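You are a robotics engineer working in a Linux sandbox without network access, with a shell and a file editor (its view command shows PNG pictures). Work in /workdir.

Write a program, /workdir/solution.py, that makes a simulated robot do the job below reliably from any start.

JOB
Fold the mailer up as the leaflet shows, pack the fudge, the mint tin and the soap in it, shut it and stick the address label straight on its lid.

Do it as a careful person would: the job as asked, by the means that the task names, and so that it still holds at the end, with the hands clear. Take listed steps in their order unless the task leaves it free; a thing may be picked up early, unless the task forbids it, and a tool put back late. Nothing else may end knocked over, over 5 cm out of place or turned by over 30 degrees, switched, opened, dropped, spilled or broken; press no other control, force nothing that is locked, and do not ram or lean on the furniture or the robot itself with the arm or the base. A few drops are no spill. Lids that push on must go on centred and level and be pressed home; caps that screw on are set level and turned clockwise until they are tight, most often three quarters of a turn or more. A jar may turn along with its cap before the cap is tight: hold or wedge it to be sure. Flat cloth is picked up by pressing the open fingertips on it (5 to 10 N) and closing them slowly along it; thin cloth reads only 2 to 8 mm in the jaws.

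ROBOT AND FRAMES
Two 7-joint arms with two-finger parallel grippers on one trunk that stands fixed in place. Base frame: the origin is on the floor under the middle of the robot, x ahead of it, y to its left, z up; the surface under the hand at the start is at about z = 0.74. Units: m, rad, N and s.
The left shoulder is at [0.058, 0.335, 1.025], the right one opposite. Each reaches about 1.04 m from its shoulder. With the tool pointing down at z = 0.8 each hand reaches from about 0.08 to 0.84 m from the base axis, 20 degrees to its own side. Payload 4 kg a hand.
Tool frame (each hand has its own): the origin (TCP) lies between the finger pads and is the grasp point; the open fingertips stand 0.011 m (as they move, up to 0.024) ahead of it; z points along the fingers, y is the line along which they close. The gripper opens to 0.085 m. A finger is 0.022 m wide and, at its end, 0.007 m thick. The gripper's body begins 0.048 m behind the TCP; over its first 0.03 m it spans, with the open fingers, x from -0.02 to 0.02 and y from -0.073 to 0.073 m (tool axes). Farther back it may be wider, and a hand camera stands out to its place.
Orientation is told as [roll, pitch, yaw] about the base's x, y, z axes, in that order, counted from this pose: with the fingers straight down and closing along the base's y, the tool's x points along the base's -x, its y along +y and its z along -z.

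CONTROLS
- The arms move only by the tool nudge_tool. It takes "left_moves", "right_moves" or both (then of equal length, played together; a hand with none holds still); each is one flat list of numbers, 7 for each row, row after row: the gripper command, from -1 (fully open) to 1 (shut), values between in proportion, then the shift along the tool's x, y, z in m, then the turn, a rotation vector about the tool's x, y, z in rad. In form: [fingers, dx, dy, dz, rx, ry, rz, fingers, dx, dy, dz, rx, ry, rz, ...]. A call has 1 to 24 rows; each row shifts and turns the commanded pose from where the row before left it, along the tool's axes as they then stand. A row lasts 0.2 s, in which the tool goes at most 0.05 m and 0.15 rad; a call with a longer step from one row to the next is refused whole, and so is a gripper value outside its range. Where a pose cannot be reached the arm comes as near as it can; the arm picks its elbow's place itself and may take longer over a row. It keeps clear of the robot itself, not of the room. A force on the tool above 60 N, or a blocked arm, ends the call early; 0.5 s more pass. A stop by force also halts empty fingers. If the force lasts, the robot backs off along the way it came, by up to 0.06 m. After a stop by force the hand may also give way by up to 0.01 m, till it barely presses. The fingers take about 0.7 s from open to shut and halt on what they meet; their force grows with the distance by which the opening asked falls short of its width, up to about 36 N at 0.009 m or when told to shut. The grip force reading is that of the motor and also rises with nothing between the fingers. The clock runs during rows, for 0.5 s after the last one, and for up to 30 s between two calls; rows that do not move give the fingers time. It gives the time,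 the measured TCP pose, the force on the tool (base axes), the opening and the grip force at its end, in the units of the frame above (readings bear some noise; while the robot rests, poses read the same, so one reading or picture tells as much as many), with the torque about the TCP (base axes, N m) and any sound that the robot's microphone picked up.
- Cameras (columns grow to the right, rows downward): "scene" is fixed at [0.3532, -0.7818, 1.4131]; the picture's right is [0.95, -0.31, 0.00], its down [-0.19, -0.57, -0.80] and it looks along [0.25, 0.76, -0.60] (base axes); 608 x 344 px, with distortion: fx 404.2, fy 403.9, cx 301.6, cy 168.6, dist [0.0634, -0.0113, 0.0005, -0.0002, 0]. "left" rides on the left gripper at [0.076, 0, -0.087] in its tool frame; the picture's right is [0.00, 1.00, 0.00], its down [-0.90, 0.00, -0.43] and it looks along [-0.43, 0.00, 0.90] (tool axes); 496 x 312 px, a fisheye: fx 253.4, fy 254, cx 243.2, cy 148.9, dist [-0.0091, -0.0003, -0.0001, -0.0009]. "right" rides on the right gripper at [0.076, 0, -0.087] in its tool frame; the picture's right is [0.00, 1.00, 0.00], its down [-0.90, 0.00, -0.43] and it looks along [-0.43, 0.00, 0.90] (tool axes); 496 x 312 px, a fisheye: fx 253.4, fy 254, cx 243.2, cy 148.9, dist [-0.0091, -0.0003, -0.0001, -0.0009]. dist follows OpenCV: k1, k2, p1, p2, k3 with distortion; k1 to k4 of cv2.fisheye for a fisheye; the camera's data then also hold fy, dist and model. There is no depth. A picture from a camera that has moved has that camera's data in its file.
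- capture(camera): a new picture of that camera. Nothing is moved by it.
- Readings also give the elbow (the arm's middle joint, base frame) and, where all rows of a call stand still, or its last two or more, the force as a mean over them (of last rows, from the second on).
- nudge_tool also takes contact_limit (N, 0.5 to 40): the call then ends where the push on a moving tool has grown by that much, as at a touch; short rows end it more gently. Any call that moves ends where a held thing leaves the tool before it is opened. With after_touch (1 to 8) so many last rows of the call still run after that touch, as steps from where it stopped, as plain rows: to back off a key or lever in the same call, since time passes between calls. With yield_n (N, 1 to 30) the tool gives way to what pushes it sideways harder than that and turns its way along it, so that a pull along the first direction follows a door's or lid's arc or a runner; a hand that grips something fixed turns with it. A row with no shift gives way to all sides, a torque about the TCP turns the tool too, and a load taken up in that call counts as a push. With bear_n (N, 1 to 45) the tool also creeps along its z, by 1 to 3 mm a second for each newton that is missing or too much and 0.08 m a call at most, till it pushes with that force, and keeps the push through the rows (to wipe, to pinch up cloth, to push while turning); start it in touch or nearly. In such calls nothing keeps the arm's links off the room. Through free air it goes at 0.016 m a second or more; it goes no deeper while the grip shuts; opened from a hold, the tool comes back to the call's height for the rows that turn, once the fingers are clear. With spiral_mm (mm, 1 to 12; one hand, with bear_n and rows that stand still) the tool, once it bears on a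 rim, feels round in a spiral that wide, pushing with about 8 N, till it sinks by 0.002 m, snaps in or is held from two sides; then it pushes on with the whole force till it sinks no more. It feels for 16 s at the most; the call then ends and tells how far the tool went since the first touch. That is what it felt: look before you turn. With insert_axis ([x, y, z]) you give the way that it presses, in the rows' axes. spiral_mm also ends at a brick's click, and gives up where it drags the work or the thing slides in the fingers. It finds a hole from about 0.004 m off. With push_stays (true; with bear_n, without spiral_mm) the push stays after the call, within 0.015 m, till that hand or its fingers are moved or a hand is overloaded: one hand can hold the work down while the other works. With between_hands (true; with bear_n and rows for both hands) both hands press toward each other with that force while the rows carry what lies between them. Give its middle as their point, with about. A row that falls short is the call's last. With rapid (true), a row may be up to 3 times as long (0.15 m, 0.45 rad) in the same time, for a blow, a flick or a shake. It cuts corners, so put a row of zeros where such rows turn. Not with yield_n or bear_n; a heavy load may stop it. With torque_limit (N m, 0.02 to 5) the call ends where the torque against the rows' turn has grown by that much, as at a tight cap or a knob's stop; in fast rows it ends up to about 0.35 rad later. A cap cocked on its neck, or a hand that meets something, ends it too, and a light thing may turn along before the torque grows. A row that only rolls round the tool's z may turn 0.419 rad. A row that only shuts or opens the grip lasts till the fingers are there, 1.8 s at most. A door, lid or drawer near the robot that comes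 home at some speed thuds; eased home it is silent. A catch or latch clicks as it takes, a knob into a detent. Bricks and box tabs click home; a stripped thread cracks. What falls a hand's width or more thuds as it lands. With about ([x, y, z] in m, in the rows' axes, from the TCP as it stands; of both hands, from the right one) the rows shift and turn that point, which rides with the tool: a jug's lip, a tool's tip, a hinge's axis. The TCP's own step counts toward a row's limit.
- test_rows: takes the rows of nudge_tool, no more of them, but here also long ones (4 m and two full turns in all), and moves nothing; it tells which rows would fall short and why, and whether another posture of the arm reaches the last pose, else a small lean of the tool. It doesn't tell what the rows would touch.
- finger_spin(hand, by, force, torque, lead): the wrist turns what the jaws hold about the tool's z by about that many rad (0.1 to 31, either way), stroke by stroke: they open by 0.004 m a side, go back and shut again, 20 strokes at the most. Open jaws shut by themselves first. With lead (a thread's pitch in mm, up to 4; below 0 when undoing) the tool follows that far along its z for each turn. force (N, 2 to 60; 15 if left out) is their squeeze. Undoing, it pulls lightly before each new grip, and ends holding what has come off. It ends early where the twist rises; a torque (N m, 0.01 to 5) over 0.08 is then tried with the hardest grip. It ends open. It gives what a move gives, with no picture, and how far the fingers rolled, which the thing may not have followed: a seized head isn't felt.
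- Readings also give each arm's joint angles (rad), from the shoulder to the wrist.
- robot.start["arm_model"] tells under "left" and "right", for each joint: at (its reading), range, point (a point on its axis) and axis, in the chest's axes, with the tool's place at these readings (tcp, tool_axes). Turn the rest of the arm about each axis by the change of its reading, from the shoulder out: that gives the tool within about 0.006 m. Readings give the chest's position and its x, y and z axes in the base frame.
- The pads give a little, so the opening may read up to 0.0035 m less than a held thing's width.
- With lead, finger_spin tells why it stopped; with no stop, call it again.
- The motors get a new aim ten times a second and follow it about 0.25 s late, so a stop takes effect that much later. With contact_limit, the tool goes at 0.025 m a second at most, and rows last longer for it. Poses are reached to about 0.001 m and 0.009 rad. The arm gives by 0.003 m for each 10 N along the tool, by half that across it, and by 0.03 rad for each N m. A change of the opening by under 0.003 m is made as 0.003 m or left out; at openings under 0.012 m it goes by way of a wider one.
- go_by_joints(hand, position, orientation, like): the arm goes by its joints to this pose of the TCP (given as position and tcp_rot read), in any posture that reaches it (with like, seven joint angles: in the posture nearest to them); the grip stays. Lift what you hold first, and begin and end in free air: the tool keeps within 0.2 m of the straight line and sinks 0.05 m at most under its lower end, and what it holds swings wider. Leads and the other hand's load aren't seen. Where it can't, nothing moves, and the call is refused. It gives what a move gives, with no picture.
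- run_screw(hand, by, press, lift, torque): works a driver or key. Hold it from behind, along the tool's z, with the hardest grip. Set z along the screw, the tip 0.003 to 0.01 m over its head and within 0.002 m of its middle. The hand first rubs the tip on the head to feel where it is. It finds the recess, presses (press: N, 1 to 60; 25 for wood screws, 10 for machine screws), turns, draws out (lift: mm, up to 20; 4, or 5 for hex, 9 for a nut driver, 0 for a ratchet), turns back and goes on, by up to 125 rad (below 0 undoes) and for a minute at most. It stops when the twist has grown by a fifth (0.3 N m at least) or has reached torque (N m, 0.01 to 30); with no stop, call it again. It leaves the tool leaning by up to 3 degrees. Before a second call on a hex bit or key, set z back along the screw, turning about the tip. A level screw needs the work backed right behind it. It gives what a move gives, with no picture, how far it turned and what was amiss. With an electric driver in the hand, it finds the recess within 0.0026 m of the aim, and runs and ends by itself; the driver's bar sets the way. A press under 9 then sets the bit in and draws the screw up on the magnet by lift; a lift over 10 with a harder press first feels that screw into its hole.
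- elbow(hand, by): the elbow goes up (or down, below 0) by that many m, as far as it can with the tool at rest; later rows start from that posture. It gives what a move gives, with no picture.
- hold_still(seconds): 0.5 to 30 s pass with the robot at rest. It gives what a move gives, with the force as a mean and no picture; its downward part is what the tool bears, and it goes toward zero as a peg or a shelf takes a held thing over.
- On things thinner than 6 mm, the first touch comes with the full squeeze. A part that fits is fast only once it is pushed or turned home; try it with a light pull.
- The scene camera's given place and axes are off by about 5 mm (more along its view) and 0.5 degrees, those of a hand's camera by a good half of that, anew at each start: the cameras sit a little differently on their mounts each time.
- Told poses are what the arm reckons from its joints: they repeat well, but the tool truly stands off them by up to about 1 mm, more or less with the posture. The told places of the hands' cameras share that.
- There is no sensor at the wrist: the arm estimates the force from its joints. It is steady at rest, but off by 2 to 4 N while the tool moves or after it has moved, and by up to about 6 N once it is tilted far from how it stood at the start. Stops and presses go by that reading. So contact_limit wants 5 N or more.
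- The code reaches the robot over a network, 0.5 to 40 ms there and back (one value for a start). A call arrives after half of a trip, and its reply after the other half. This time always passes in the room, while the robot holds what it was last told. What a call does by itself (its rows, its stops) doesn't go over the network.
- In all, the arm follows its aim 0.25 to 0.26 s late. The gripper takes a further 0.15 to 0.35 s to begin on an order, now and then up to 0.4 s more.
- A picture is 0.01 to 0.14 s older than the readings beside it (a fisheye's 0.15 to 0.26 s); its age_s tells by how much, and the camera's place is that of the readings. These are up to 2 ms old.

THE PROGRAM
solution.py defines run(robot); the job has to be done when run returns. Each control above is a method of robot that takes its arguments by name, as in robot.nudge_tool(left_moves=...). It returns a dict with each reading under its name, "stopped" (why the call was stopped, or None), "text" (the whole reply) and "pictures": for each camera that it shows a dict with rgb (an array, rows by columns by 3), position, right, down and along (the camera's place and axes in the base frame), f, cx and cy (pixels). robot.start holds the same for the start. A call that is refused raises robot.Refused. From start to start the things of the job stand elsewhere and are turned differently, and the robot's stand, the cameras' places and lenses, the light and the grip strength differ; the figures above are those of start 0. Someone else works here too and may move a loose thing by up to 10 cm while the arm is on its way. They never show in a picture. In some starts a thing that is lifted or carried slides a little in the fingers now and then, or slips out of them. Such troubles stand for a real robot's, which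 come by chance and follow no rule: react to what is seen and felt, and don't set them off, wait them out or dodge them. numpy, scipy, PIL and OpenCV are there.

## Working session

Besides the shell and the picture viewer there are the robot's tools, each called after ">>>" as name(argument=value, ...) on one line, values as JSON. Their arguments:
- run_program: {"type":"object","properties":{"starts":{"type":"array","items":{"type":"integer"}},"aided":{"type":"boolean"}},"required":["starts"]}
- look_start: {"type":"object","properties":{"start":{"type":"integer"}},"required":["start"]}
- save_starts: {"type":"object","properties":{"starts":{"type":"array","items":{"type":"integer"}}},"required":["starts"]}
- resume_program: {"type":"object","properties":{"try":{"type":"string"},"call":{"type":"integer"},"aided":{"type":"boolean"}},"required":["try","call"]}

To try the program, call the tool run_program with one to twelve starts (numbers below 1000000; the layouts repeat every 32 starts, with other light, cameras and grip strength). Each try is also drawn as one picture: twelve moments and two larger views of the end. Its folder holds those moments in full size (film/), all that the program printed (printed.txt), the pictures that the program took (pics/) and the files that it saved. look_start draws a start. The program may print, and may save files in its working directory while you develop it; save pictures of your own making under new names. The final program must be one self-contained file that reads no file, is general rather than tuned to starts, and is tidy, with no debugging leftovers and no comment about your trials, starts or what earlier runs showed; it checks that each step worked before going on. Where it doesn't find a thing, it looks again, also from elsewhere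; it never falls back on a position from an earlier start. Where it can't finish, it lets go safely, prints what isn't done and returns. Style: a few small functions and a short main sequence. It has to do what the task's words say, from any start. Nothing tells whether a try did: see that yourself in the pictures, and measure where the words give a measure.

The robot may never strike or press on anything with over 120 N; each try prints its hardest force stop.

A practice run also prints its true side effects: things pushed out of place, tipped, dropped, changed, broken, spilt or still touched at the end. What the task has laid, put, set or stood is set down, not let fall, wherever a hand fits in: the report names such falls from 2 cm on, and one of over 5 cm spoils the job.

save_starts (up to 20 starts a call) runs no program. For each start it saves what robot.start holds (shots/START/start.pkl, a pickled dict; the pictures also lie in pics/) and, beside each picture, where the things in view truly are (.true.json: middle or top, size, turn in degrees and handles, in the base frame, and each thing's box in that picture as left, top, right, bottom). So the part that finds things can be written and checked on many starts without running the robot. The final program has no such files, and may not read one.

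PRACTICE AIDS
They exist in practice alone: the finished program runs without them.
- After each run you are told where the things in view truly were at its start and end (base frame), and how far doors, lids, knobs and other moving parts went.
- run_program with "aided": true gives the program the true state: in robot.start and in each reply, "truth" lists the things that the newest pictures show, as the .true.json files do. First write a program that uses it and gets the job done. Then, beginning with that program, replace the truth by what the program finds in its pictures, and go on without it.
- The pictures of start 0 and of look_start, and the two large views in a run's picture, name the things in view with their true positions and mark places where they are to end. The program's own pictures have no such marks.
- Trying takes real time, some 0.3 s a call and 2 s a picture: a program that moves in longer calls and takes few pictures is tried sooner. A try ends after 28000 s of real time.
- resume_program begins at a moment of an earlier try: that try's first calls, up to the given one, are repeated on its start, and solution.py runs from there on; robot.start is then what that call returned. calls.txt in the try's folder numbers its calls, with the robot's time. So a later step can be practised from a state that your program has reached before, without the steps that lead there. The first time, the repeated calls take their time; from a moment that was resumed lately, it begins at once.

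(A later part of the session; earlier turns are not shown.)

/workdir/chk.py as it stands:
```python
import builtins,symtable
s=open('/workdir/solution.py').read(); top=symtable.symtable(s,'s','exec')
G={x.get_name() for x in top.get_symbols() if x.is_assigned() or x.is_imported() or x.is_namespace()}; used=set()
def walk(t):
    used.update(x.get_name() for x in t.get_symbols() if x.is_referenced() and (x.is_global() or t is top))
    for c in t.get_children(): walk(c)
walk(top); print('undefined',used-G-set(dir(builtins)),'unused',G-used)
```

```bash
cd /workdir && ./l3 200
```

```text
start l [ 1.5 26.3 -0.2] w31 F[-0.8, 3.6, 13.7] [([0.533, 0.003, 0.81], -90.0, 2)] [([0.535, 0.024, 0.808], 91.5)]
0 25 -5: tip 1,26,-0.8 F2,2,5 label X1 Y-2 yaw-90 t2 z8-12
5 25 -5: tip 3,26,-1.0 F-2,6,7 label X3 Y-2 yaw-90 t2 z8-12
10 25 -5: tip 8,26,-0.8 F-1,5,6 label X7 Y-2 yaw-90 t2 z8-12
14 25 -5: tip 13,26,-0.9 F-0,7,6 label X12 Y-2 yaw-91 t2 z8-12
12 28 -5: tip 13,27,-0.9 F-2,4,5 label X12 Y-1 yaw-91 t2 z8-12
12 20 -5: tip 13,23,-0.8 F5,1,5 label X12 Y-4 yaw-91 t2 z8-12
12 12 -5: tip 13,14,-0.7 F4,2,4 label X12 Y-9 yaw-92 t2 z7-12
12 0 -5: tip 13,3,-1.0 F7,2,5 label X12 Y-9 yaw-92 t2 z7-12
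12 -12 -5: tip 13,-10,-1.0 F4,2,4 label X12 Y-9 yaw-91 t2 z7-12
12 -25 -5: tip 13,-22,-1.3 F5,1,4 label X12 Y-9 yaw-91 t2 z7-12
12 -40 -5: tip 13,-38,-1.2 F4,1,4 label X12 Y-9 yaw-91 t2 z7-12
12 -25 -5: tip 14,-27,-1.0 F-5,0,6 label X12 Y-9 yaw-91 t2 z7-12
12 -12 -5: tip 14,-14,-1.0 F-4,1,6 label X12 Y-9 yaw-91 t2 z7-12
12 0 -5: tip 15,-3,-0.9 F-5,1,7 label X12 Y-9 yaw-91 t2 z8-12
12 0 4: tip 13,-0,5.0 F0,3,-3 label X12 Y-9 yaw-91 t2 z7-12
12 0 15: tip 13,-1,16.0 F0,0,-3 label X12 Y-9 yaw-91 t2 z7-12
-11 28 15: tip -11,27,16.0 F0,0,1 label X12 Y-9 yaw-91 t2 z7-12
-11 28 2: tip -10,28,2.5 F0,1,1 label X12 Y-9 yaw-91 t2 z7-12
-11 28 -5: tip -10,28,-0.8 F-1,3,6 label X12 Y-9 yaw-91 t4 z6-15
-11 20 -5: tip -10,23,-1.0 F4,1,4 label X12 Y-9 yaw-91 t2 z8-12
-11 12 -5: tip -10,15,-0.9 F5,0,4 label X12 Y-9 yaw-91 t2 z7-12
-11 0 -5: tip -10,2,-1.0 F5,1,4 label X12 Y-9 yaw-91 t2 z7-12
-11 -20 -5: tip -9,-18,-1.0 F5,1,6 label X12 Y-10 yaw-91 t2 z7-12
-11 -40 -5: tip -9,-38,-1.1 F4,1,4 label X12 Y-10 yaw-91 t2 z7-12
-11 -20 -5: tip -8,-23,-1.0 F-4,1,6 label X13 Y-7 yaw-92 t2 z7-12
-11 0 -5: tip -8,-3,-0.7 F-6,3,6 label X13 Y-6 yaw-92 t2 z8-12
{name:address label centre:[0.529, -0.009, 0.81] size:[0.076, 0.1, 0.0] yaw:-92 tilt:2 foot_top_z:[0.808, 0.812]}
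20 [('address label', [0.561, -0.009, 0.829], 18), ('mailer lid', [0.567, 0.024, 0.825])]
35 [('address label', [0.585, -0.01, 0.835], 32), ('mailer lid', [0.589, 0.023, 0.83])]
50 [('address label', [0.61, -0.011, 0.834], 47), ('mailer lid', [0.612, 0.022, 0.829])]
let go l [-219.9   -3.9   68.5] w50 F[-0.7, -0.5, -1.4] r [179.7  -4.4  68.1] w49 F[-0.2, 0.7, -2.1] [([0.53, -0.009, 0.81], -92.0, 2)] [([0.536, 0.024, 0.808], 91.3)]
real 141.4
```

```bash
cd /workdir; for r in 095 100 101 102 103 104 115 117 118; do echo "== $r"; sed -n '/^def STEPS/,/return \[/p' runs/${r}_*/solution.py | grep -v -E "def |return" | cut -c1-260; cat runs/${r}_*/log.txt | grep -v -E ">>|==|real|let go" | sed -E -e 's/ [lr] \[[^]]*\] w[0-9]+ / /g' -e 's/, \[0.[78][0-9]*, 0.[78][0-9]*\]//g' -e 's/, None, None//g' -e 's/[][()]//g' -e "s/'address label', //; s/'mailer lid', //" | cut -c1-110 | awk 'NR<=2{print} {l=$0} END{print l}'; done
```

```text
== 095
        P = lambda x, y, z, lx=0: bot.box @ LABEL_PLACE @ tip(x, y, z, 0, lx)
        bot.go(RIGHT, SHUT, P(0, 0, 0.1), P(0, 0, 0.01))
        for z in (-0.004, -0.01, -0.02, -0.026):
            bot.go(RIGHT, P(0, 0, z), step=0.003); bot.wait(3); show(bot, f'press {z}')
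        bot.go(RIGHT, P(0, 0, 0.02))
        for x in (-0.028, 0, 0.028):
            for y in (-0.04, -0.02, 0, 0.02, 0.04):
                bot.go(RIGHT, P(x, y, 0.01), P(x, y, 0.004)); bot.go(RIGHT, P(x, y, -0.014), step=0.004); bot.wait(1); show(bot, f'{x} {y}'); bot.go(RIGHT, P(x, y, 0.015))
        bot.go(RIGHT, P(0, 0, 0.1))
press -0.004 F-0.5, -0.3, 6.1 0.532, 0.005, 0.81, -91.0, 2
press -0.01 F-2.8, -2.5, 15.8 0.532, 0.005, 0.81, -91.0, 2
later 0.683, 0.003, 0.74, -92.0, 0
== 100
        P = lambda x, y, z, lx=20: bot.box @ LABEL_PLACE @ tip(x, y, z, 0, lx, opening=0.04) @ shift(y=0.02)
        hold(bot, LEFT, bot.box @ tip(-0.07, 0, LID_TOP, 0, -25, 0, 0), SHUT, 0.015)
        bot.go(RIGHT, 0.04, P(0, 0, 0.1), P(0, 0, 0.01))
        for z in (0.002, 0, -0.002, -0.004, -0.01):
            bot.go(RIGHT, P(0, 0, z), step=0.003); bot.wait(2); show(bot, f'press {z}')
        bot.go(RIGHT, P(0, 0, -0.004))
        for x, y in ((0, 0.04), (-0.025, 0.04), (-0.025, -0.04), (0.02, -0.04), (0.02, 0.04), (0, 0)):
            bot.go(RIGHT, P(x, y, -0.004), step=0.006); show(bot, f'{x} {y}')
        bot.go(RIGHT, P(0, 0, 0.1))
        tip_slow(bot, [20, 35, 50], False)
press 0.002 F-5.9, 1.9, 28.0 F0.7, 0.2, 2.7 0.532, 0.004, 0.81, -91.0, 2 0.535, 0.024, 0.808, 91.5
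press 0 F-5.9, 1.8, 27.9 F0.6, 0.0, 4.5 0.532, 0.004, 0.81, -91.0, 2 0.536, 0.024, 0.808, 91.5
50 0.607, 0.005, 0.837, 47, 0.608, 0.023, 0.833
== 101
        P = lambda x, y, z, lx=20: bot.box @ LABEL_PLACE @ tip(x, y, z, 0, lx, opening=0.04) @ shift(y=0.02)
        bot.go(RIGHT, 0.04, P(0, 0, 0.1), P(0, 0, 0.01))
        bot.go(RIGHT, P(0, 0, -0.004), step=0.003); bot.wait(1); show(bot, f'press')
        bot.go(RIGHT, P(0, 0, 0.1))
        tip_slow(bot, [20, 35, 50], False)
press F-1.1, 0.2, 7.5 0.532, 0.005, 0.81, -91.0, 2 0.535, 0.024, 0.808, 91.5
20 0.563, 0.006, 0.827, 17, 0.565, 0.025, 0.825
50 0.674, 0.003, 0.74, 0, 0.612, 0.024, 0.829
== 102
        P = lambda x, y, z, lx=20: bot.box @ LABEL_PLACE @ tip(x, y, z, 0, lx, opening=0.04) @ shift(y=0.02)
        hold(bot, LEFT, bot.box @ tip(-0.07, 0, LID_TOP, 90, -25, 0, 0.06), 0.06, 0.015)
        bot.go(RIGHT, 0.04, P(-0.006, -0.04, 0.1), P(-0.006, -0.04, 0.01))
        bot.go(RIGHT, P(-0.006, -0.04, -0.005), step=0.003); show(bot, f'press')
        bot.go(RIGHT, P(-0.006, 0.04, -0.003), step=0.006); show(bot, f'rubbed')
        bot.go(RIGHT, P(0, 0.04, 0.1))
        tip_slow(bot, [20, 35, 50], False)
press F-0.9, 2.2, 29.1 F-1.6, -1.5, 8.2 0.532, 0.005, 0.81, -91.0, 2 0.535, 0.024, 0.808, 91.5
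rubbed F-1.0, 2.2, 29.0 F-1.8, -0.6, 5.3 0.532, 0.005, 0.81, -91.0, 2 0.535, 0.024, 0.808, 91.5
50 0.611, 0.004, 0.832, 47, 0.612, 0.024, 0.829
== 103
        P = lambda x, y, z, lx=20: bot.box @ LABEL_PLACE @ tip(x, y, z, 0, lx, opening=0.04) @ shift(y=0.02)
        bot.go(RIGHT, 0.04, P(-0.006, -0.04, 0.1))
        for y in (-0.04, -0.02, 0, 0.02, 0.04):
            bot.go(RIGHT, P(-0.006, y, 0.01))
            bot.go(RIGHT, P(-0.006, y, -0.004), step=0.003); show(bot, f'press')
            bot.go(RIGHT, P(-0.006, y, 0.01))
        bot.go(RIGHT, P(0, 0.04, 0.1))
        tip_slow(bot, [20, 35], False)
press F-1.8, -0.9, 7.4 0.532, 0.005, 0.81, -91.0, 2 0.535, 0.024, 0.808, 91.5
press F-0.3, -3.4, 8.0 0.552, 0.005, 0.811, -91.0, 2 0.535, 0.024, 0.808, 91.5
35 0.662, 0.004, 0.764, 45, 0.588, 0.025, 0.83
== 104
        P = lambda x, y, z: bot.box @ LABEL_PLACE @ tip(x, y, z, 0, 0, opening=0.04)
        hold(bot, LEFT, bot.box @ tip(-0.08, 0, LID_TOP, 90, -35, 0, 0.06), 0.06, 0.012)
        bot.go(RIGHT, 0.04, P(0, -0.036, 0.1), P(0, -0.036, 0.01))
        bot.go(RIGHT, P(0, -0.036, -0.008), step=0.003); show(bot, f'press')
        bot.go(RIGHT, P(0, 0.038, -0.006), step=0.006); show(bot, f'rubbed')
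        bot.go(RIGHT, P(0, 0.038, 0.1))
        tip_slow(bot, [20, 35], False)
press F-1.1, -2.2, 27.7 F-2.5, -2.2, 10.9 0.532, 0.005, 0.81, -91.0, 2 0.535, 0.024, 0.808, 91.5
rubbed F-1.0, -2.3, 27.5 F-8.0, 0.9, 11.0 0.532, 0.005, 0.81, -91.0, 2 0.535, 0.024, 0.808, 91.5
35 0.586, 0.005, 0.833, 33, 0.588, 0.025, 0.83
== 115
        P = lambda x, y, z, lx=20: bot.box @ LABEL_PLACE @ tip(x, y, z, 0, lx, opening=0.04) @ shift(y=0.02)
        bot.go(RIGHT, 0.04, P(0, 0, 0.1), P(0, 0, 0.01))
        bot.go(RIGHT, P(0, 0, -0.004), step=0.003); bot.wait(8); show(bot, f'press')
        bot.go(RIGHT, P(0, 0, 0.1))
        tip_slow(bot, [20, 35], False)
press F-0.9, 0.3, 7.5 0.532, 0.005, 0.81, -91.0, 2 0.535, 0.024, 0.808, 91.5
20 'mailer', 0.542, 0.026, 0.762, 20, 0.562, 0.006, 0.827, 17
35 'mailer', 0.55, 0.026, 0.775, 35, 0.673, 0.003, 0.741, 2
== 117
        press2(bot, 0, 0.025, 0.012, 2)
        tip_slow(bot, [20, 38], False)
press2 0 0.025 F-3.4, 1.1, 17.6 0.533, 0.004, 0.81, -91.0, 2 0.536, 0.024, 0.809, 91.5
20 0.563, 0.005, 0.828, 17, 0.565, 0.025, 0.825
38 0.68, 0.002, 0.74, 0, 0.593, 0.024, 0.83
== 118
        press1(bot, 0, 0.03, 0.004, 2)
        tip_slow(bot, [20, 38], False)
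press1 0 0.03 F-2.2, -2.3, 8.5 0.532, 0.005, 0.81, -91.0, 2 0.536, 0.024, 0.809, 91.5
20 0.564, 0.006, 0.827, 18, 0.566, 0.025, 0.825
38 0.681, 0.004, 0.747, 20, 0.594, 0.024, 0.83
```

```bash
cd /workdir && ls && md5sum final_123.py solution.py && wc -l final_123.py && diff -r src src_122
```

```text
base.py
chk.py
clear.py
col.py
dev.py
e1.py
e10.py
e2.py
e3.py
e4.py
e431
e5.py
e6.py
e7.py
e8.py
e9.py
e_label1_full.py
e_label2.py
e_pack.py
ed.py
ends.py
ev.py
ev2.py
ex
final_082.py
final_085.py
final_123.py
fo.py
hook.py
l3
last.py
lg
lg2
ll
log.txt
map32.py
mg.py
mk
mk2
mock.py
mock2.py
model.py
mv
mv0.py
off.py
outline.py
peek.py
pics
pk.py
rl.py
runs
sh2.py
sheet.py
shots
shots.pkl
solution.py
src
src_055
src_056
src_062
src_064
src_078
src_082
src_084
src_085
src_107
src_122
st1.py
start0
t1.py
t10.py
t11.py
t12.py
t13.py
t14.py
t15.py
t16.py
t17.py
t18.py
t19.py
t2.py
t20.py
t21.py
t22.py
t23.py
t24.py
t25.py
t3.py
t4.py
t5.py
t6.py
t7.py
t8.py
t9.py
v
view.py
x1.py
x2.py
x431.py
xl.py
11dd83a813253c66ce5dfc436805ffaa  final_123.py
56bc0bf268f24cbbbdaf4e5561527cdf  solution.py
1246 final_123.py
diff -r src/8_label.py src_122/8_label.py
85,91c85,88
<     """Rub the label down in gentle strokes from back to front, lifting the fingers off at its middle.
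< 
<     They set out sideways, since that way the lid has room should the label slide before its glue takes."""
<     bot.go(LEFT, *(on_label(bot, x, 0.025, -RUB_DEPTH) for x in (0, 0.014)), step=0.004)
<     for x, height in ((0.012, -RUB_DEPTH), (-0.011, 0.015), (0, 0.015)):
<         bot.go(LEFT, on_label(bot, x, 0.028, height), step=0.01)
<         bot.go(LEFT, *(on_label(bot, x, y, -RUB_DEPTH) for y in (0.028, -0.04, 0)), step=0.006)
---
>     """Rub the label down in gentle strokes from back to front. The fingers come off it at its middle."""
>     for x in (0, -0.011, 0.011):
>         bot.go(LEFT, on_label(bot, x, 0.03, 0.015), step=0.01)
>         bot.go(LEFT, *(on_label(bot, x, y, -RUB_DEPTH) for y in (0.03, -0.04, 0)), step=0.006)
118c115
<     if not near(label_offset(bot, LEFT, bot.box @ LABEL_PLACE), 0.015, 5):
---
>     if not near(label_offset(bot, LEFT, bot.box @ LABEL_PLACE), 0.012, 5):
```

```bash
cd /workdir && cat src_122/8_label.py && cat xl.py && cat e431 && cat ex && cat mk2
```

```text
# ---------------------------------------------------------------- labelling

LABEL_PLACE = shift(0.02, 0.004, LID_TOP)
LABEL_VIEW = tip(-0.07, 0.02, 0.1, 250, -10)
SPREAD = 0.03  # of the fingers that rub the label down
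RUB_DEPTH = 0.005  # by which the arm and the lid give meanwhile, at about 8 N


def by_tab(roll, y=0, z=0, lean=40):
    """The right hand's pose on the label's front edge, in the label's frame."""
    return tip(0, y - 0.037, z, -90, roll, -lean)


def reach_label(bot):
    """Bring the open right hand just above the label's free edge. Returns the label's frame and the hand's roll."""
    for _ in range(4):
        state, views = locate(bot, 'label', RIGHT), []
        for yaw in (120, 210):
            outlook = on_table(state['x'], state['y'], yaw) @ tip(0, 0.06, FEEDER_HEIGHT + 0.1)
            bot.go(RIGHT, OPEN, leaning(RIGHT, outlook))
            views += bot.views(RIGHT)
        state = best([track(views, 'label', dict(state, yaw=wrap(state['yaw'], -180, 180)))], 0.7)
        log('   label', state, TR.get('address label'))  # DEV
        if state:
            label = up(on_table(**state), FEEDER_HEIGHT)
            roll = max((0, 10, -10, 20, -20, 30), key=lambda roll: min(stretch(RIGHT, label @ by_tab(roll)), 0.285))
            above = label @ by_tab(roll, 0, 0.08)
            bot.go(RIGHT, 0.03, above, label @ by_tab(roll, -0.01, 0.03))
            if near(label_offset(bot, RIGHT, label), 0.008, 8):
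                return label, roll
            bot.go(RIGHT, above)
    raise Failed('the label is not seen')


def label_offset(bot, hand, place):
    """How far off this place the hand sees the label lying, as a frame. None if it sees no label there."""
    x, y, z = point(place)
    state = dict(x=x, y=y, z=z - TABLE - FEEDER_HEIGHT, yaw=np.degrees(np.arctan2(place[1, 0], place[0, 0])))
    state = track(bot.views(hand), 'label', state)
    log('   label off', state, point(place) * 1000, (inv(place) @ on_table(**state))[1, 0] * 57.3, [TR['address label'][k] for k in ('centre', 'yaw', 'tilt')] if TR else '')  # DEV
    return inv(place) @ up(on_table(**state), z - TABLE) if state['agreement'] > 0.35 else None


def peel_label(bot, label, roll):
    """Pinch the label's free edge and peel it off the feeder."""
    pose = label @ by_tab(roll)
    bot.go(RIGHT, back(pose, 0.015), back(pose, 0.015), pose, step=0.01)
    bot.go(RIGHT, 0.016)
    bot.go(RIGHT, SHUT, pose @ shift(y=0.008), pose @ shift(y=0.008), SHUT)
    bot.taken = {RIGHT: pose}
    way = [label @ by_tab(roll, y, z) for y, z in ((0.005, 0.015), (0.007, 0.03), (0.02, 0.06), (0.03, 0.11))]
    bot.go(RIGHT, *way, step=0.005)
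    if near(label_offset(bot, RIGHT, label), 0.012, 10):
        raise Slipped('the label is still on the feeder')


def lay_label(bot, roll):
    """Set the hanging label's far edge on the lid and lower the rest, anew until it lies straight."""
    place = aim = bot.box @ LABEL_PLACE
    for last in (False, False, True):
        way = [aim @ by_tab(roll, 0.087 * (1 - cos(a)), 0.087 * sin(a), np.interp(a, [35, 65], [50, 40]))
               for a in (65, 50, 35, 20, 7)]
        bot.go(RIGHT, up(way[0], 0.04), step=0.025)
        bot.go(RIGHT, *way, step=0.01)
        bot.go(LEFT, OPEN, place @ LABEL_VIEW)
        offset = label_offset(bot, LEFT, place)
        if offset is not None:
            offset[1, 3] = max(offset[1, 3], 0)  # it can slide out of the fingers, but not into them
            if last or near(offset, 0.007, 3.5):
                return aim
            aim = place @ inv(place @ offset) @ aim
        bot.park(LEFT)
        bot.go(RIGHT, *way[::-1], up(way[0], 0.04), step=0.01)
    raise Slipped('the label is not in the hand')


def on_label(bot, x, y, z):
    """The left hand's pose over the label. The lid slopes a little toward the front."""
    return bot.box @ LABEL_PLACE @ turn('x', 2) @ tip(x, y, z, 180, 0, 3, SPREAD)


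def rub_label(bot):
    """Rub the label down in gentle strokes from back to front. The fingers come off it at its middle."""
    for x in (0, -0.011, 0.011):
        bot.go(LEFT, on_label(bot, x, 0.03, 0.015), step=0.01)
        bot.go(LEFT, *(on_label(bot, x, y, -RUB_DEPTH) for y in (0.03, -0.04, 0)), step=0.006)
        held_back = point(bot.pose(LEFT))[2] - point(bot.aim[LEFT])[2]
        show(bot, f'   rubbed {held_back * 1000:.1f}')  # DEV
        bot.go(LEFT, on_label(bot, x, 0, 0.015), step=0.01)
        if held_back < RUB_DEPTH / 4:
            raise Failed('the fingers do not bear on the label')


def stick_label(bot):
    """The label is pressed on before the fingers let go of it, since its glue holds on to them."""
    try:
        label, roll = reach_label(bot)
        peel_label(bot, label, roll)
        bot.look(hands=[LEFT])
        aim = lay_label(bot, roll)
    except Slipped:
        bot.taken = {}
        bot.go(RIGHT, up(bot.aim[RIGHT], 0.05))
        return False
    hold(bot, LEFT, on_label(bot, 0, 0.025, 0), SPREAD)
    bot.taken = {}
    bot.go(RIGHT, 0.012, bot.aim[RIGHT] @ shift(y=0.006))
    bot.go(RIGHT, aim @ by_tab(roll, -0.03, 0.025, 50) @ shift(y=0.006), step=0.005)
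    bot.go(RIGHT, aim @ by_tab(roll, -0.05, 0.08), bot.perch(RIGHT))
    with rim_held(bot):
        rub_label(bot)
    bot.go(LEFT, OPEN, bot.box @ LABEL_PLACE @ LABEL_VIEW)
    if not near(label_offset(bot, LEFT, bot.box @ LABEL_PLACE), 0.012, 5):
        raise Failed('the label is not stuck on straight')
    return True


def label_mailer(bot):
    until(stick_label, bot)


def show(bot, w):
    log(w, *[f"{HANDS[h][0]} {np.round(point(inv(bot.box @ LABEL_PLACE) @ bot.pose(h), z=tip_ahead(bot.read(h, 'opening'))) * 1000, 1)} w{bot.read(h, 'opening') * 1000:.0f} F{bot.read(h, 'ft_force')}" for h in HANDS if point(bot.pose(h))[2] < 0.9], [(t['centre'], t['yaw'], t['tilt'], t['foot_top_z']) for t in bot.reading.get('truth', []) if t['name'] == 'address label'], [(t['centre'], t['now']) for t in bot.reading.get('truth', []) if t['name'] == 'mailer lid'])
def tug(bot, y=0.0, push=0.002, by=0.012):
    log('tug', y, push)
    bot.go(LEFT, up(bot.aim[LEFT], 0.06))
    hold(bot, LEFT, bot.box @ tip(-0.07, 0, LID_TOP, 180, -25, 0, 0), SHUT, 0.015)
    p = bot.box @ LABEL_PLACE @ tip(0.02, y, 0, 0, 15)
    bot.go(RIGHT, SHUT, up(p, 0.05), up(p, 0.005)); show(bot, ' before')
    bot.go(RIGHT, up(p, -push), step=0.003); show(bot, ' on')
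    bot.go(RIGHT, shift(y=by) @ up(p, -push), step=0.005); show(bot, ' tugged')
    bot.go(RIGHT, up(bot.aim[RIGHT], 0.05), bot.perch(RIGHT))
    bot.go(LEFT, up(bot.aim[LEFT], 0.06)); show(bot, ' after')
def tip_over(bot, angle=90):
    box = bot.box
    def at(h, a, x): return box @ shift(0, 0.06, 0.003 * (a > 0)) @ turn('x', -a) @ shift(0, -0.06) @ shift(h * x, 0, 0.04) @ turn('x', 45) @ tip(0, 0, 0, 90 if h == LEFT else -90, h * 62, opening=0.05)
    bot.go(LEFT, up(bot.aim[LEFT], 0.03)); bot.park()
    bot.move({h: [0.05, up(at(h, 0, 0.13), 0.08), at(h, 0, 0.115)] for h in HANDS})
    bot.move({h: [at(h, 0, SQ)] for h in HANDS}, step=0.005); show(bot, 'squeezed')
    bot.move({h: [at(h, a, SQ) for a in range(5, angle + 1, 5)] for h in HANDS}); show(bot, 'tipped')
    bot.move({h: [at(h, angle, 0.14), up(at(h, angle, 0.2), 0.1)] for h in HANDS}); show(bot, 'let go')
    bot.wait(10); show(bot, 'later'); bot.views()
def tip_slow(bot, angles=range(10, 81, 10), pics=True):
    box = bot.box
    def at(h, a, x): return box @ shift(0, 0.06, 0.001 * (a > 0)) @ turn('x', -a) @ shift(0, -0.06) @ shift(h * x, 0, 0.04) @ turn('x', 45) @ tip(0, 0, 0, 90 if h == LEFT else -90, h * 62, opening=0.05)
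    bot.go(LEFT, up(bot.aim[LEFT], 0.03)); bot.park()
    bot.move({h: [0.05, up(at(h, 0, 0.13), 0.08), at(h, 0, 0.115)] for h in HANDS})
    bot.move({h: [at(h, 0, SQ)] for h in HANDS}, step=0.005)
    for a in angles:
        bot.move({h: [at(h, b, SQ) for b in (a - 5, a)] for h in HANDS})
        if pics: bot.note(bot.robot.capture(camera='scene'))
        log(a, [(t['name'], t['centre'], t.get('tilt'), t.get('foot_top_z')) for t in bot.reading.get('truth', []) if t['name'] in ('address label', 'mailer', 'mailer lid')])
    bot.move({h: [at(h, b, SQ) for b in range(a, -1, -5)] for h in HANDS})
    bot.move({h: [at(h, 0, 0.14), up(at(h, 0, 0.2), 0.1)] for h in HANDS}); show(bot, 'let go'); bot.views()
def setup(bot):
    bot.aim = {LEFT: up(on_label(bot, 0, 0.025, 0), -0.012), RIGHT: up(bot.box @ tip(0.1, -0.005, 0.07, 90, 30, opening=0.06), -0.012)}
    bot.opening = {LEFT: SPREAD, RIGHT: 0.06}; show(bot, 'start')
def rubgo(bot, x, y, z=-0.006, step=0.006): bot.go(LEFT, on_label(bot, x, y, z), step=step); show(bot, f'{x} {y:.3f} {z}')
def tilt(bot):
    bot.go(LEFT, up(bot.aim[LEFT], 0.03), step=0.01); bot.go(RIGHT, back(bot.aim[RIGHT], 0.1)); tip_slow(bot, [20, 35, 50], False)
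def P1(bot, x, y, z): return bot.box @ LABEL_PLACE @ turn('x', 2) @ tip(x, y, z, 0, 20, opening=0.04) @ shift(y=0.02)
def press1(bot, x, y, d, t=1):
    bot.go(RIGHT, 0.04, P1(bot, x, y, 0.06), P1(bot, x, y, 0.01)); bot.go(RIGHT, P1(bot, x, y, -d), step=0.003); bot.wait(t); show(bot, f'press1 {x} {y}'); bot.go(RIGHT, P1(bot, x, y, 0.06), step=0.01)
def press2(bot, x, y, d, t=1):
    hold(bot, LEFT, on_label(bot, x, y, 0), SPREAD, d); bot.wait(t); show(bot, f'press2 {x} {y}'); bot.go(LEFT, on_label(bot, x, y, 0.03), step=0.01)
SQ = 0.095
def trace(bot, pts, step=0.006):
    for x, y, z in pts:
        bot.go(LEFT, on_label(bot, x / 1000, y / 1000, z / 1000), step=step); brief(bot, f'{x} {y} {z}')
def brief(bot, w, h=LEFT):
    T = {t['name']: t for t in bot.reading.get('truth', [])}; l, d = T.get('address label'), T.get('mailer lid')
    p = point(inv(bot.box @ LABEL_PLACE @ turn('x', 2)) @ bot.pose(h), z=tip_ahead(bot.read(h, 'opening'))) * 1000
    log(f"{w}: tip {p[0]:.0f},{p[1]:.0f},{p[2]:.1f} F" + ','.join(f'{v:.0f}' for v in bot.read(h, 'ft_force')), *([f"label X{(d['centre'][1] - l['centre'][1]) * 1000 - 20:.0f} Y{(l['centre'][0] - d['centre'][0]) * 1000:.0f} yaw{l['yaw']:.0f} t{l['tilt']} z{l['foot_top_z'][0] * 1000 - 800:.0f}-{l['foot_top_z'][1] * 1000 - 800:.0f}"] if l and d else []))
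#!/bin/sh
cd /workdir; cat > x1.py <<F
SQ = 0.092
def STEPS():
    def one(bot):
        bot.mailer = dict(x=0.5345, y=0.0232, yaw=-91.4); setup(bot)
        $1
        tilt(bot)
    return [one]
def withdraw(bot): bot.move({h: [shift(y=-h * 0.25) @ up(bot.aim[h], 0.1) @ turn('y', 0)] for h in HANDS})
F
./mk2 xl.py x1.py
#!/bin/sh
# ex TRY:STATE 'code'
cd /workdir; cat > x1.py <<F
def STEPS():
    def one(bot):
        $2
        tip_slow(bot, [20, 38], False)
    return [one]
def withdraw(bot): bot.move({h: [shift(y=-h * 0.25) @ up(bot.aim[h], 0.1) @ turn('y', 0)] for h in HANDS})
F
./mk2 resume=$1 xl.py x1.py
#!/usr/bin/env python3
"""mk2 [final] [resume=TRY:CALL] [extra.py ...]"""
import sys,glob
s=''.join(open(f).read() for f in sorted(glob.glob('/workdir/src/[0-9]_*.py')))
if 'final' in sys.argv: s=''.join(l for l in s.splitlines(True) if not l.rstrip().endswith('# DEV')).rstrip()+'\n'
else:
    R=[]
    for a in sys.argv[1:]:
        if a.startswith('resume='): t,c=a[7:].split(':'); R.append(open(f'/workdir/runs/{t}/state{c}.pkl','rb').read())
        else: s+=open(a).read()
    s+=f'\nRESUME = {R!r}\n'+open('/workdir/hook.py').read()
open('/workdir/solution.py','w').write(s); compile(s,'solution.py','exec'); print(s.count('\n'),'lines')
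```

```bash
cd /workdir && cp src_122/8_label.py src/8_label.py && ./mk2 final && md5sum solution.py final_123.py && python3 chk.py
```

```text
1246 lines
11dd83a813253c66ce5dfc436805ffaa  solution.py
11dd83a813253c66ce5dfc436805ffaa  final_123.py
undefined set() unused {'run'}
```

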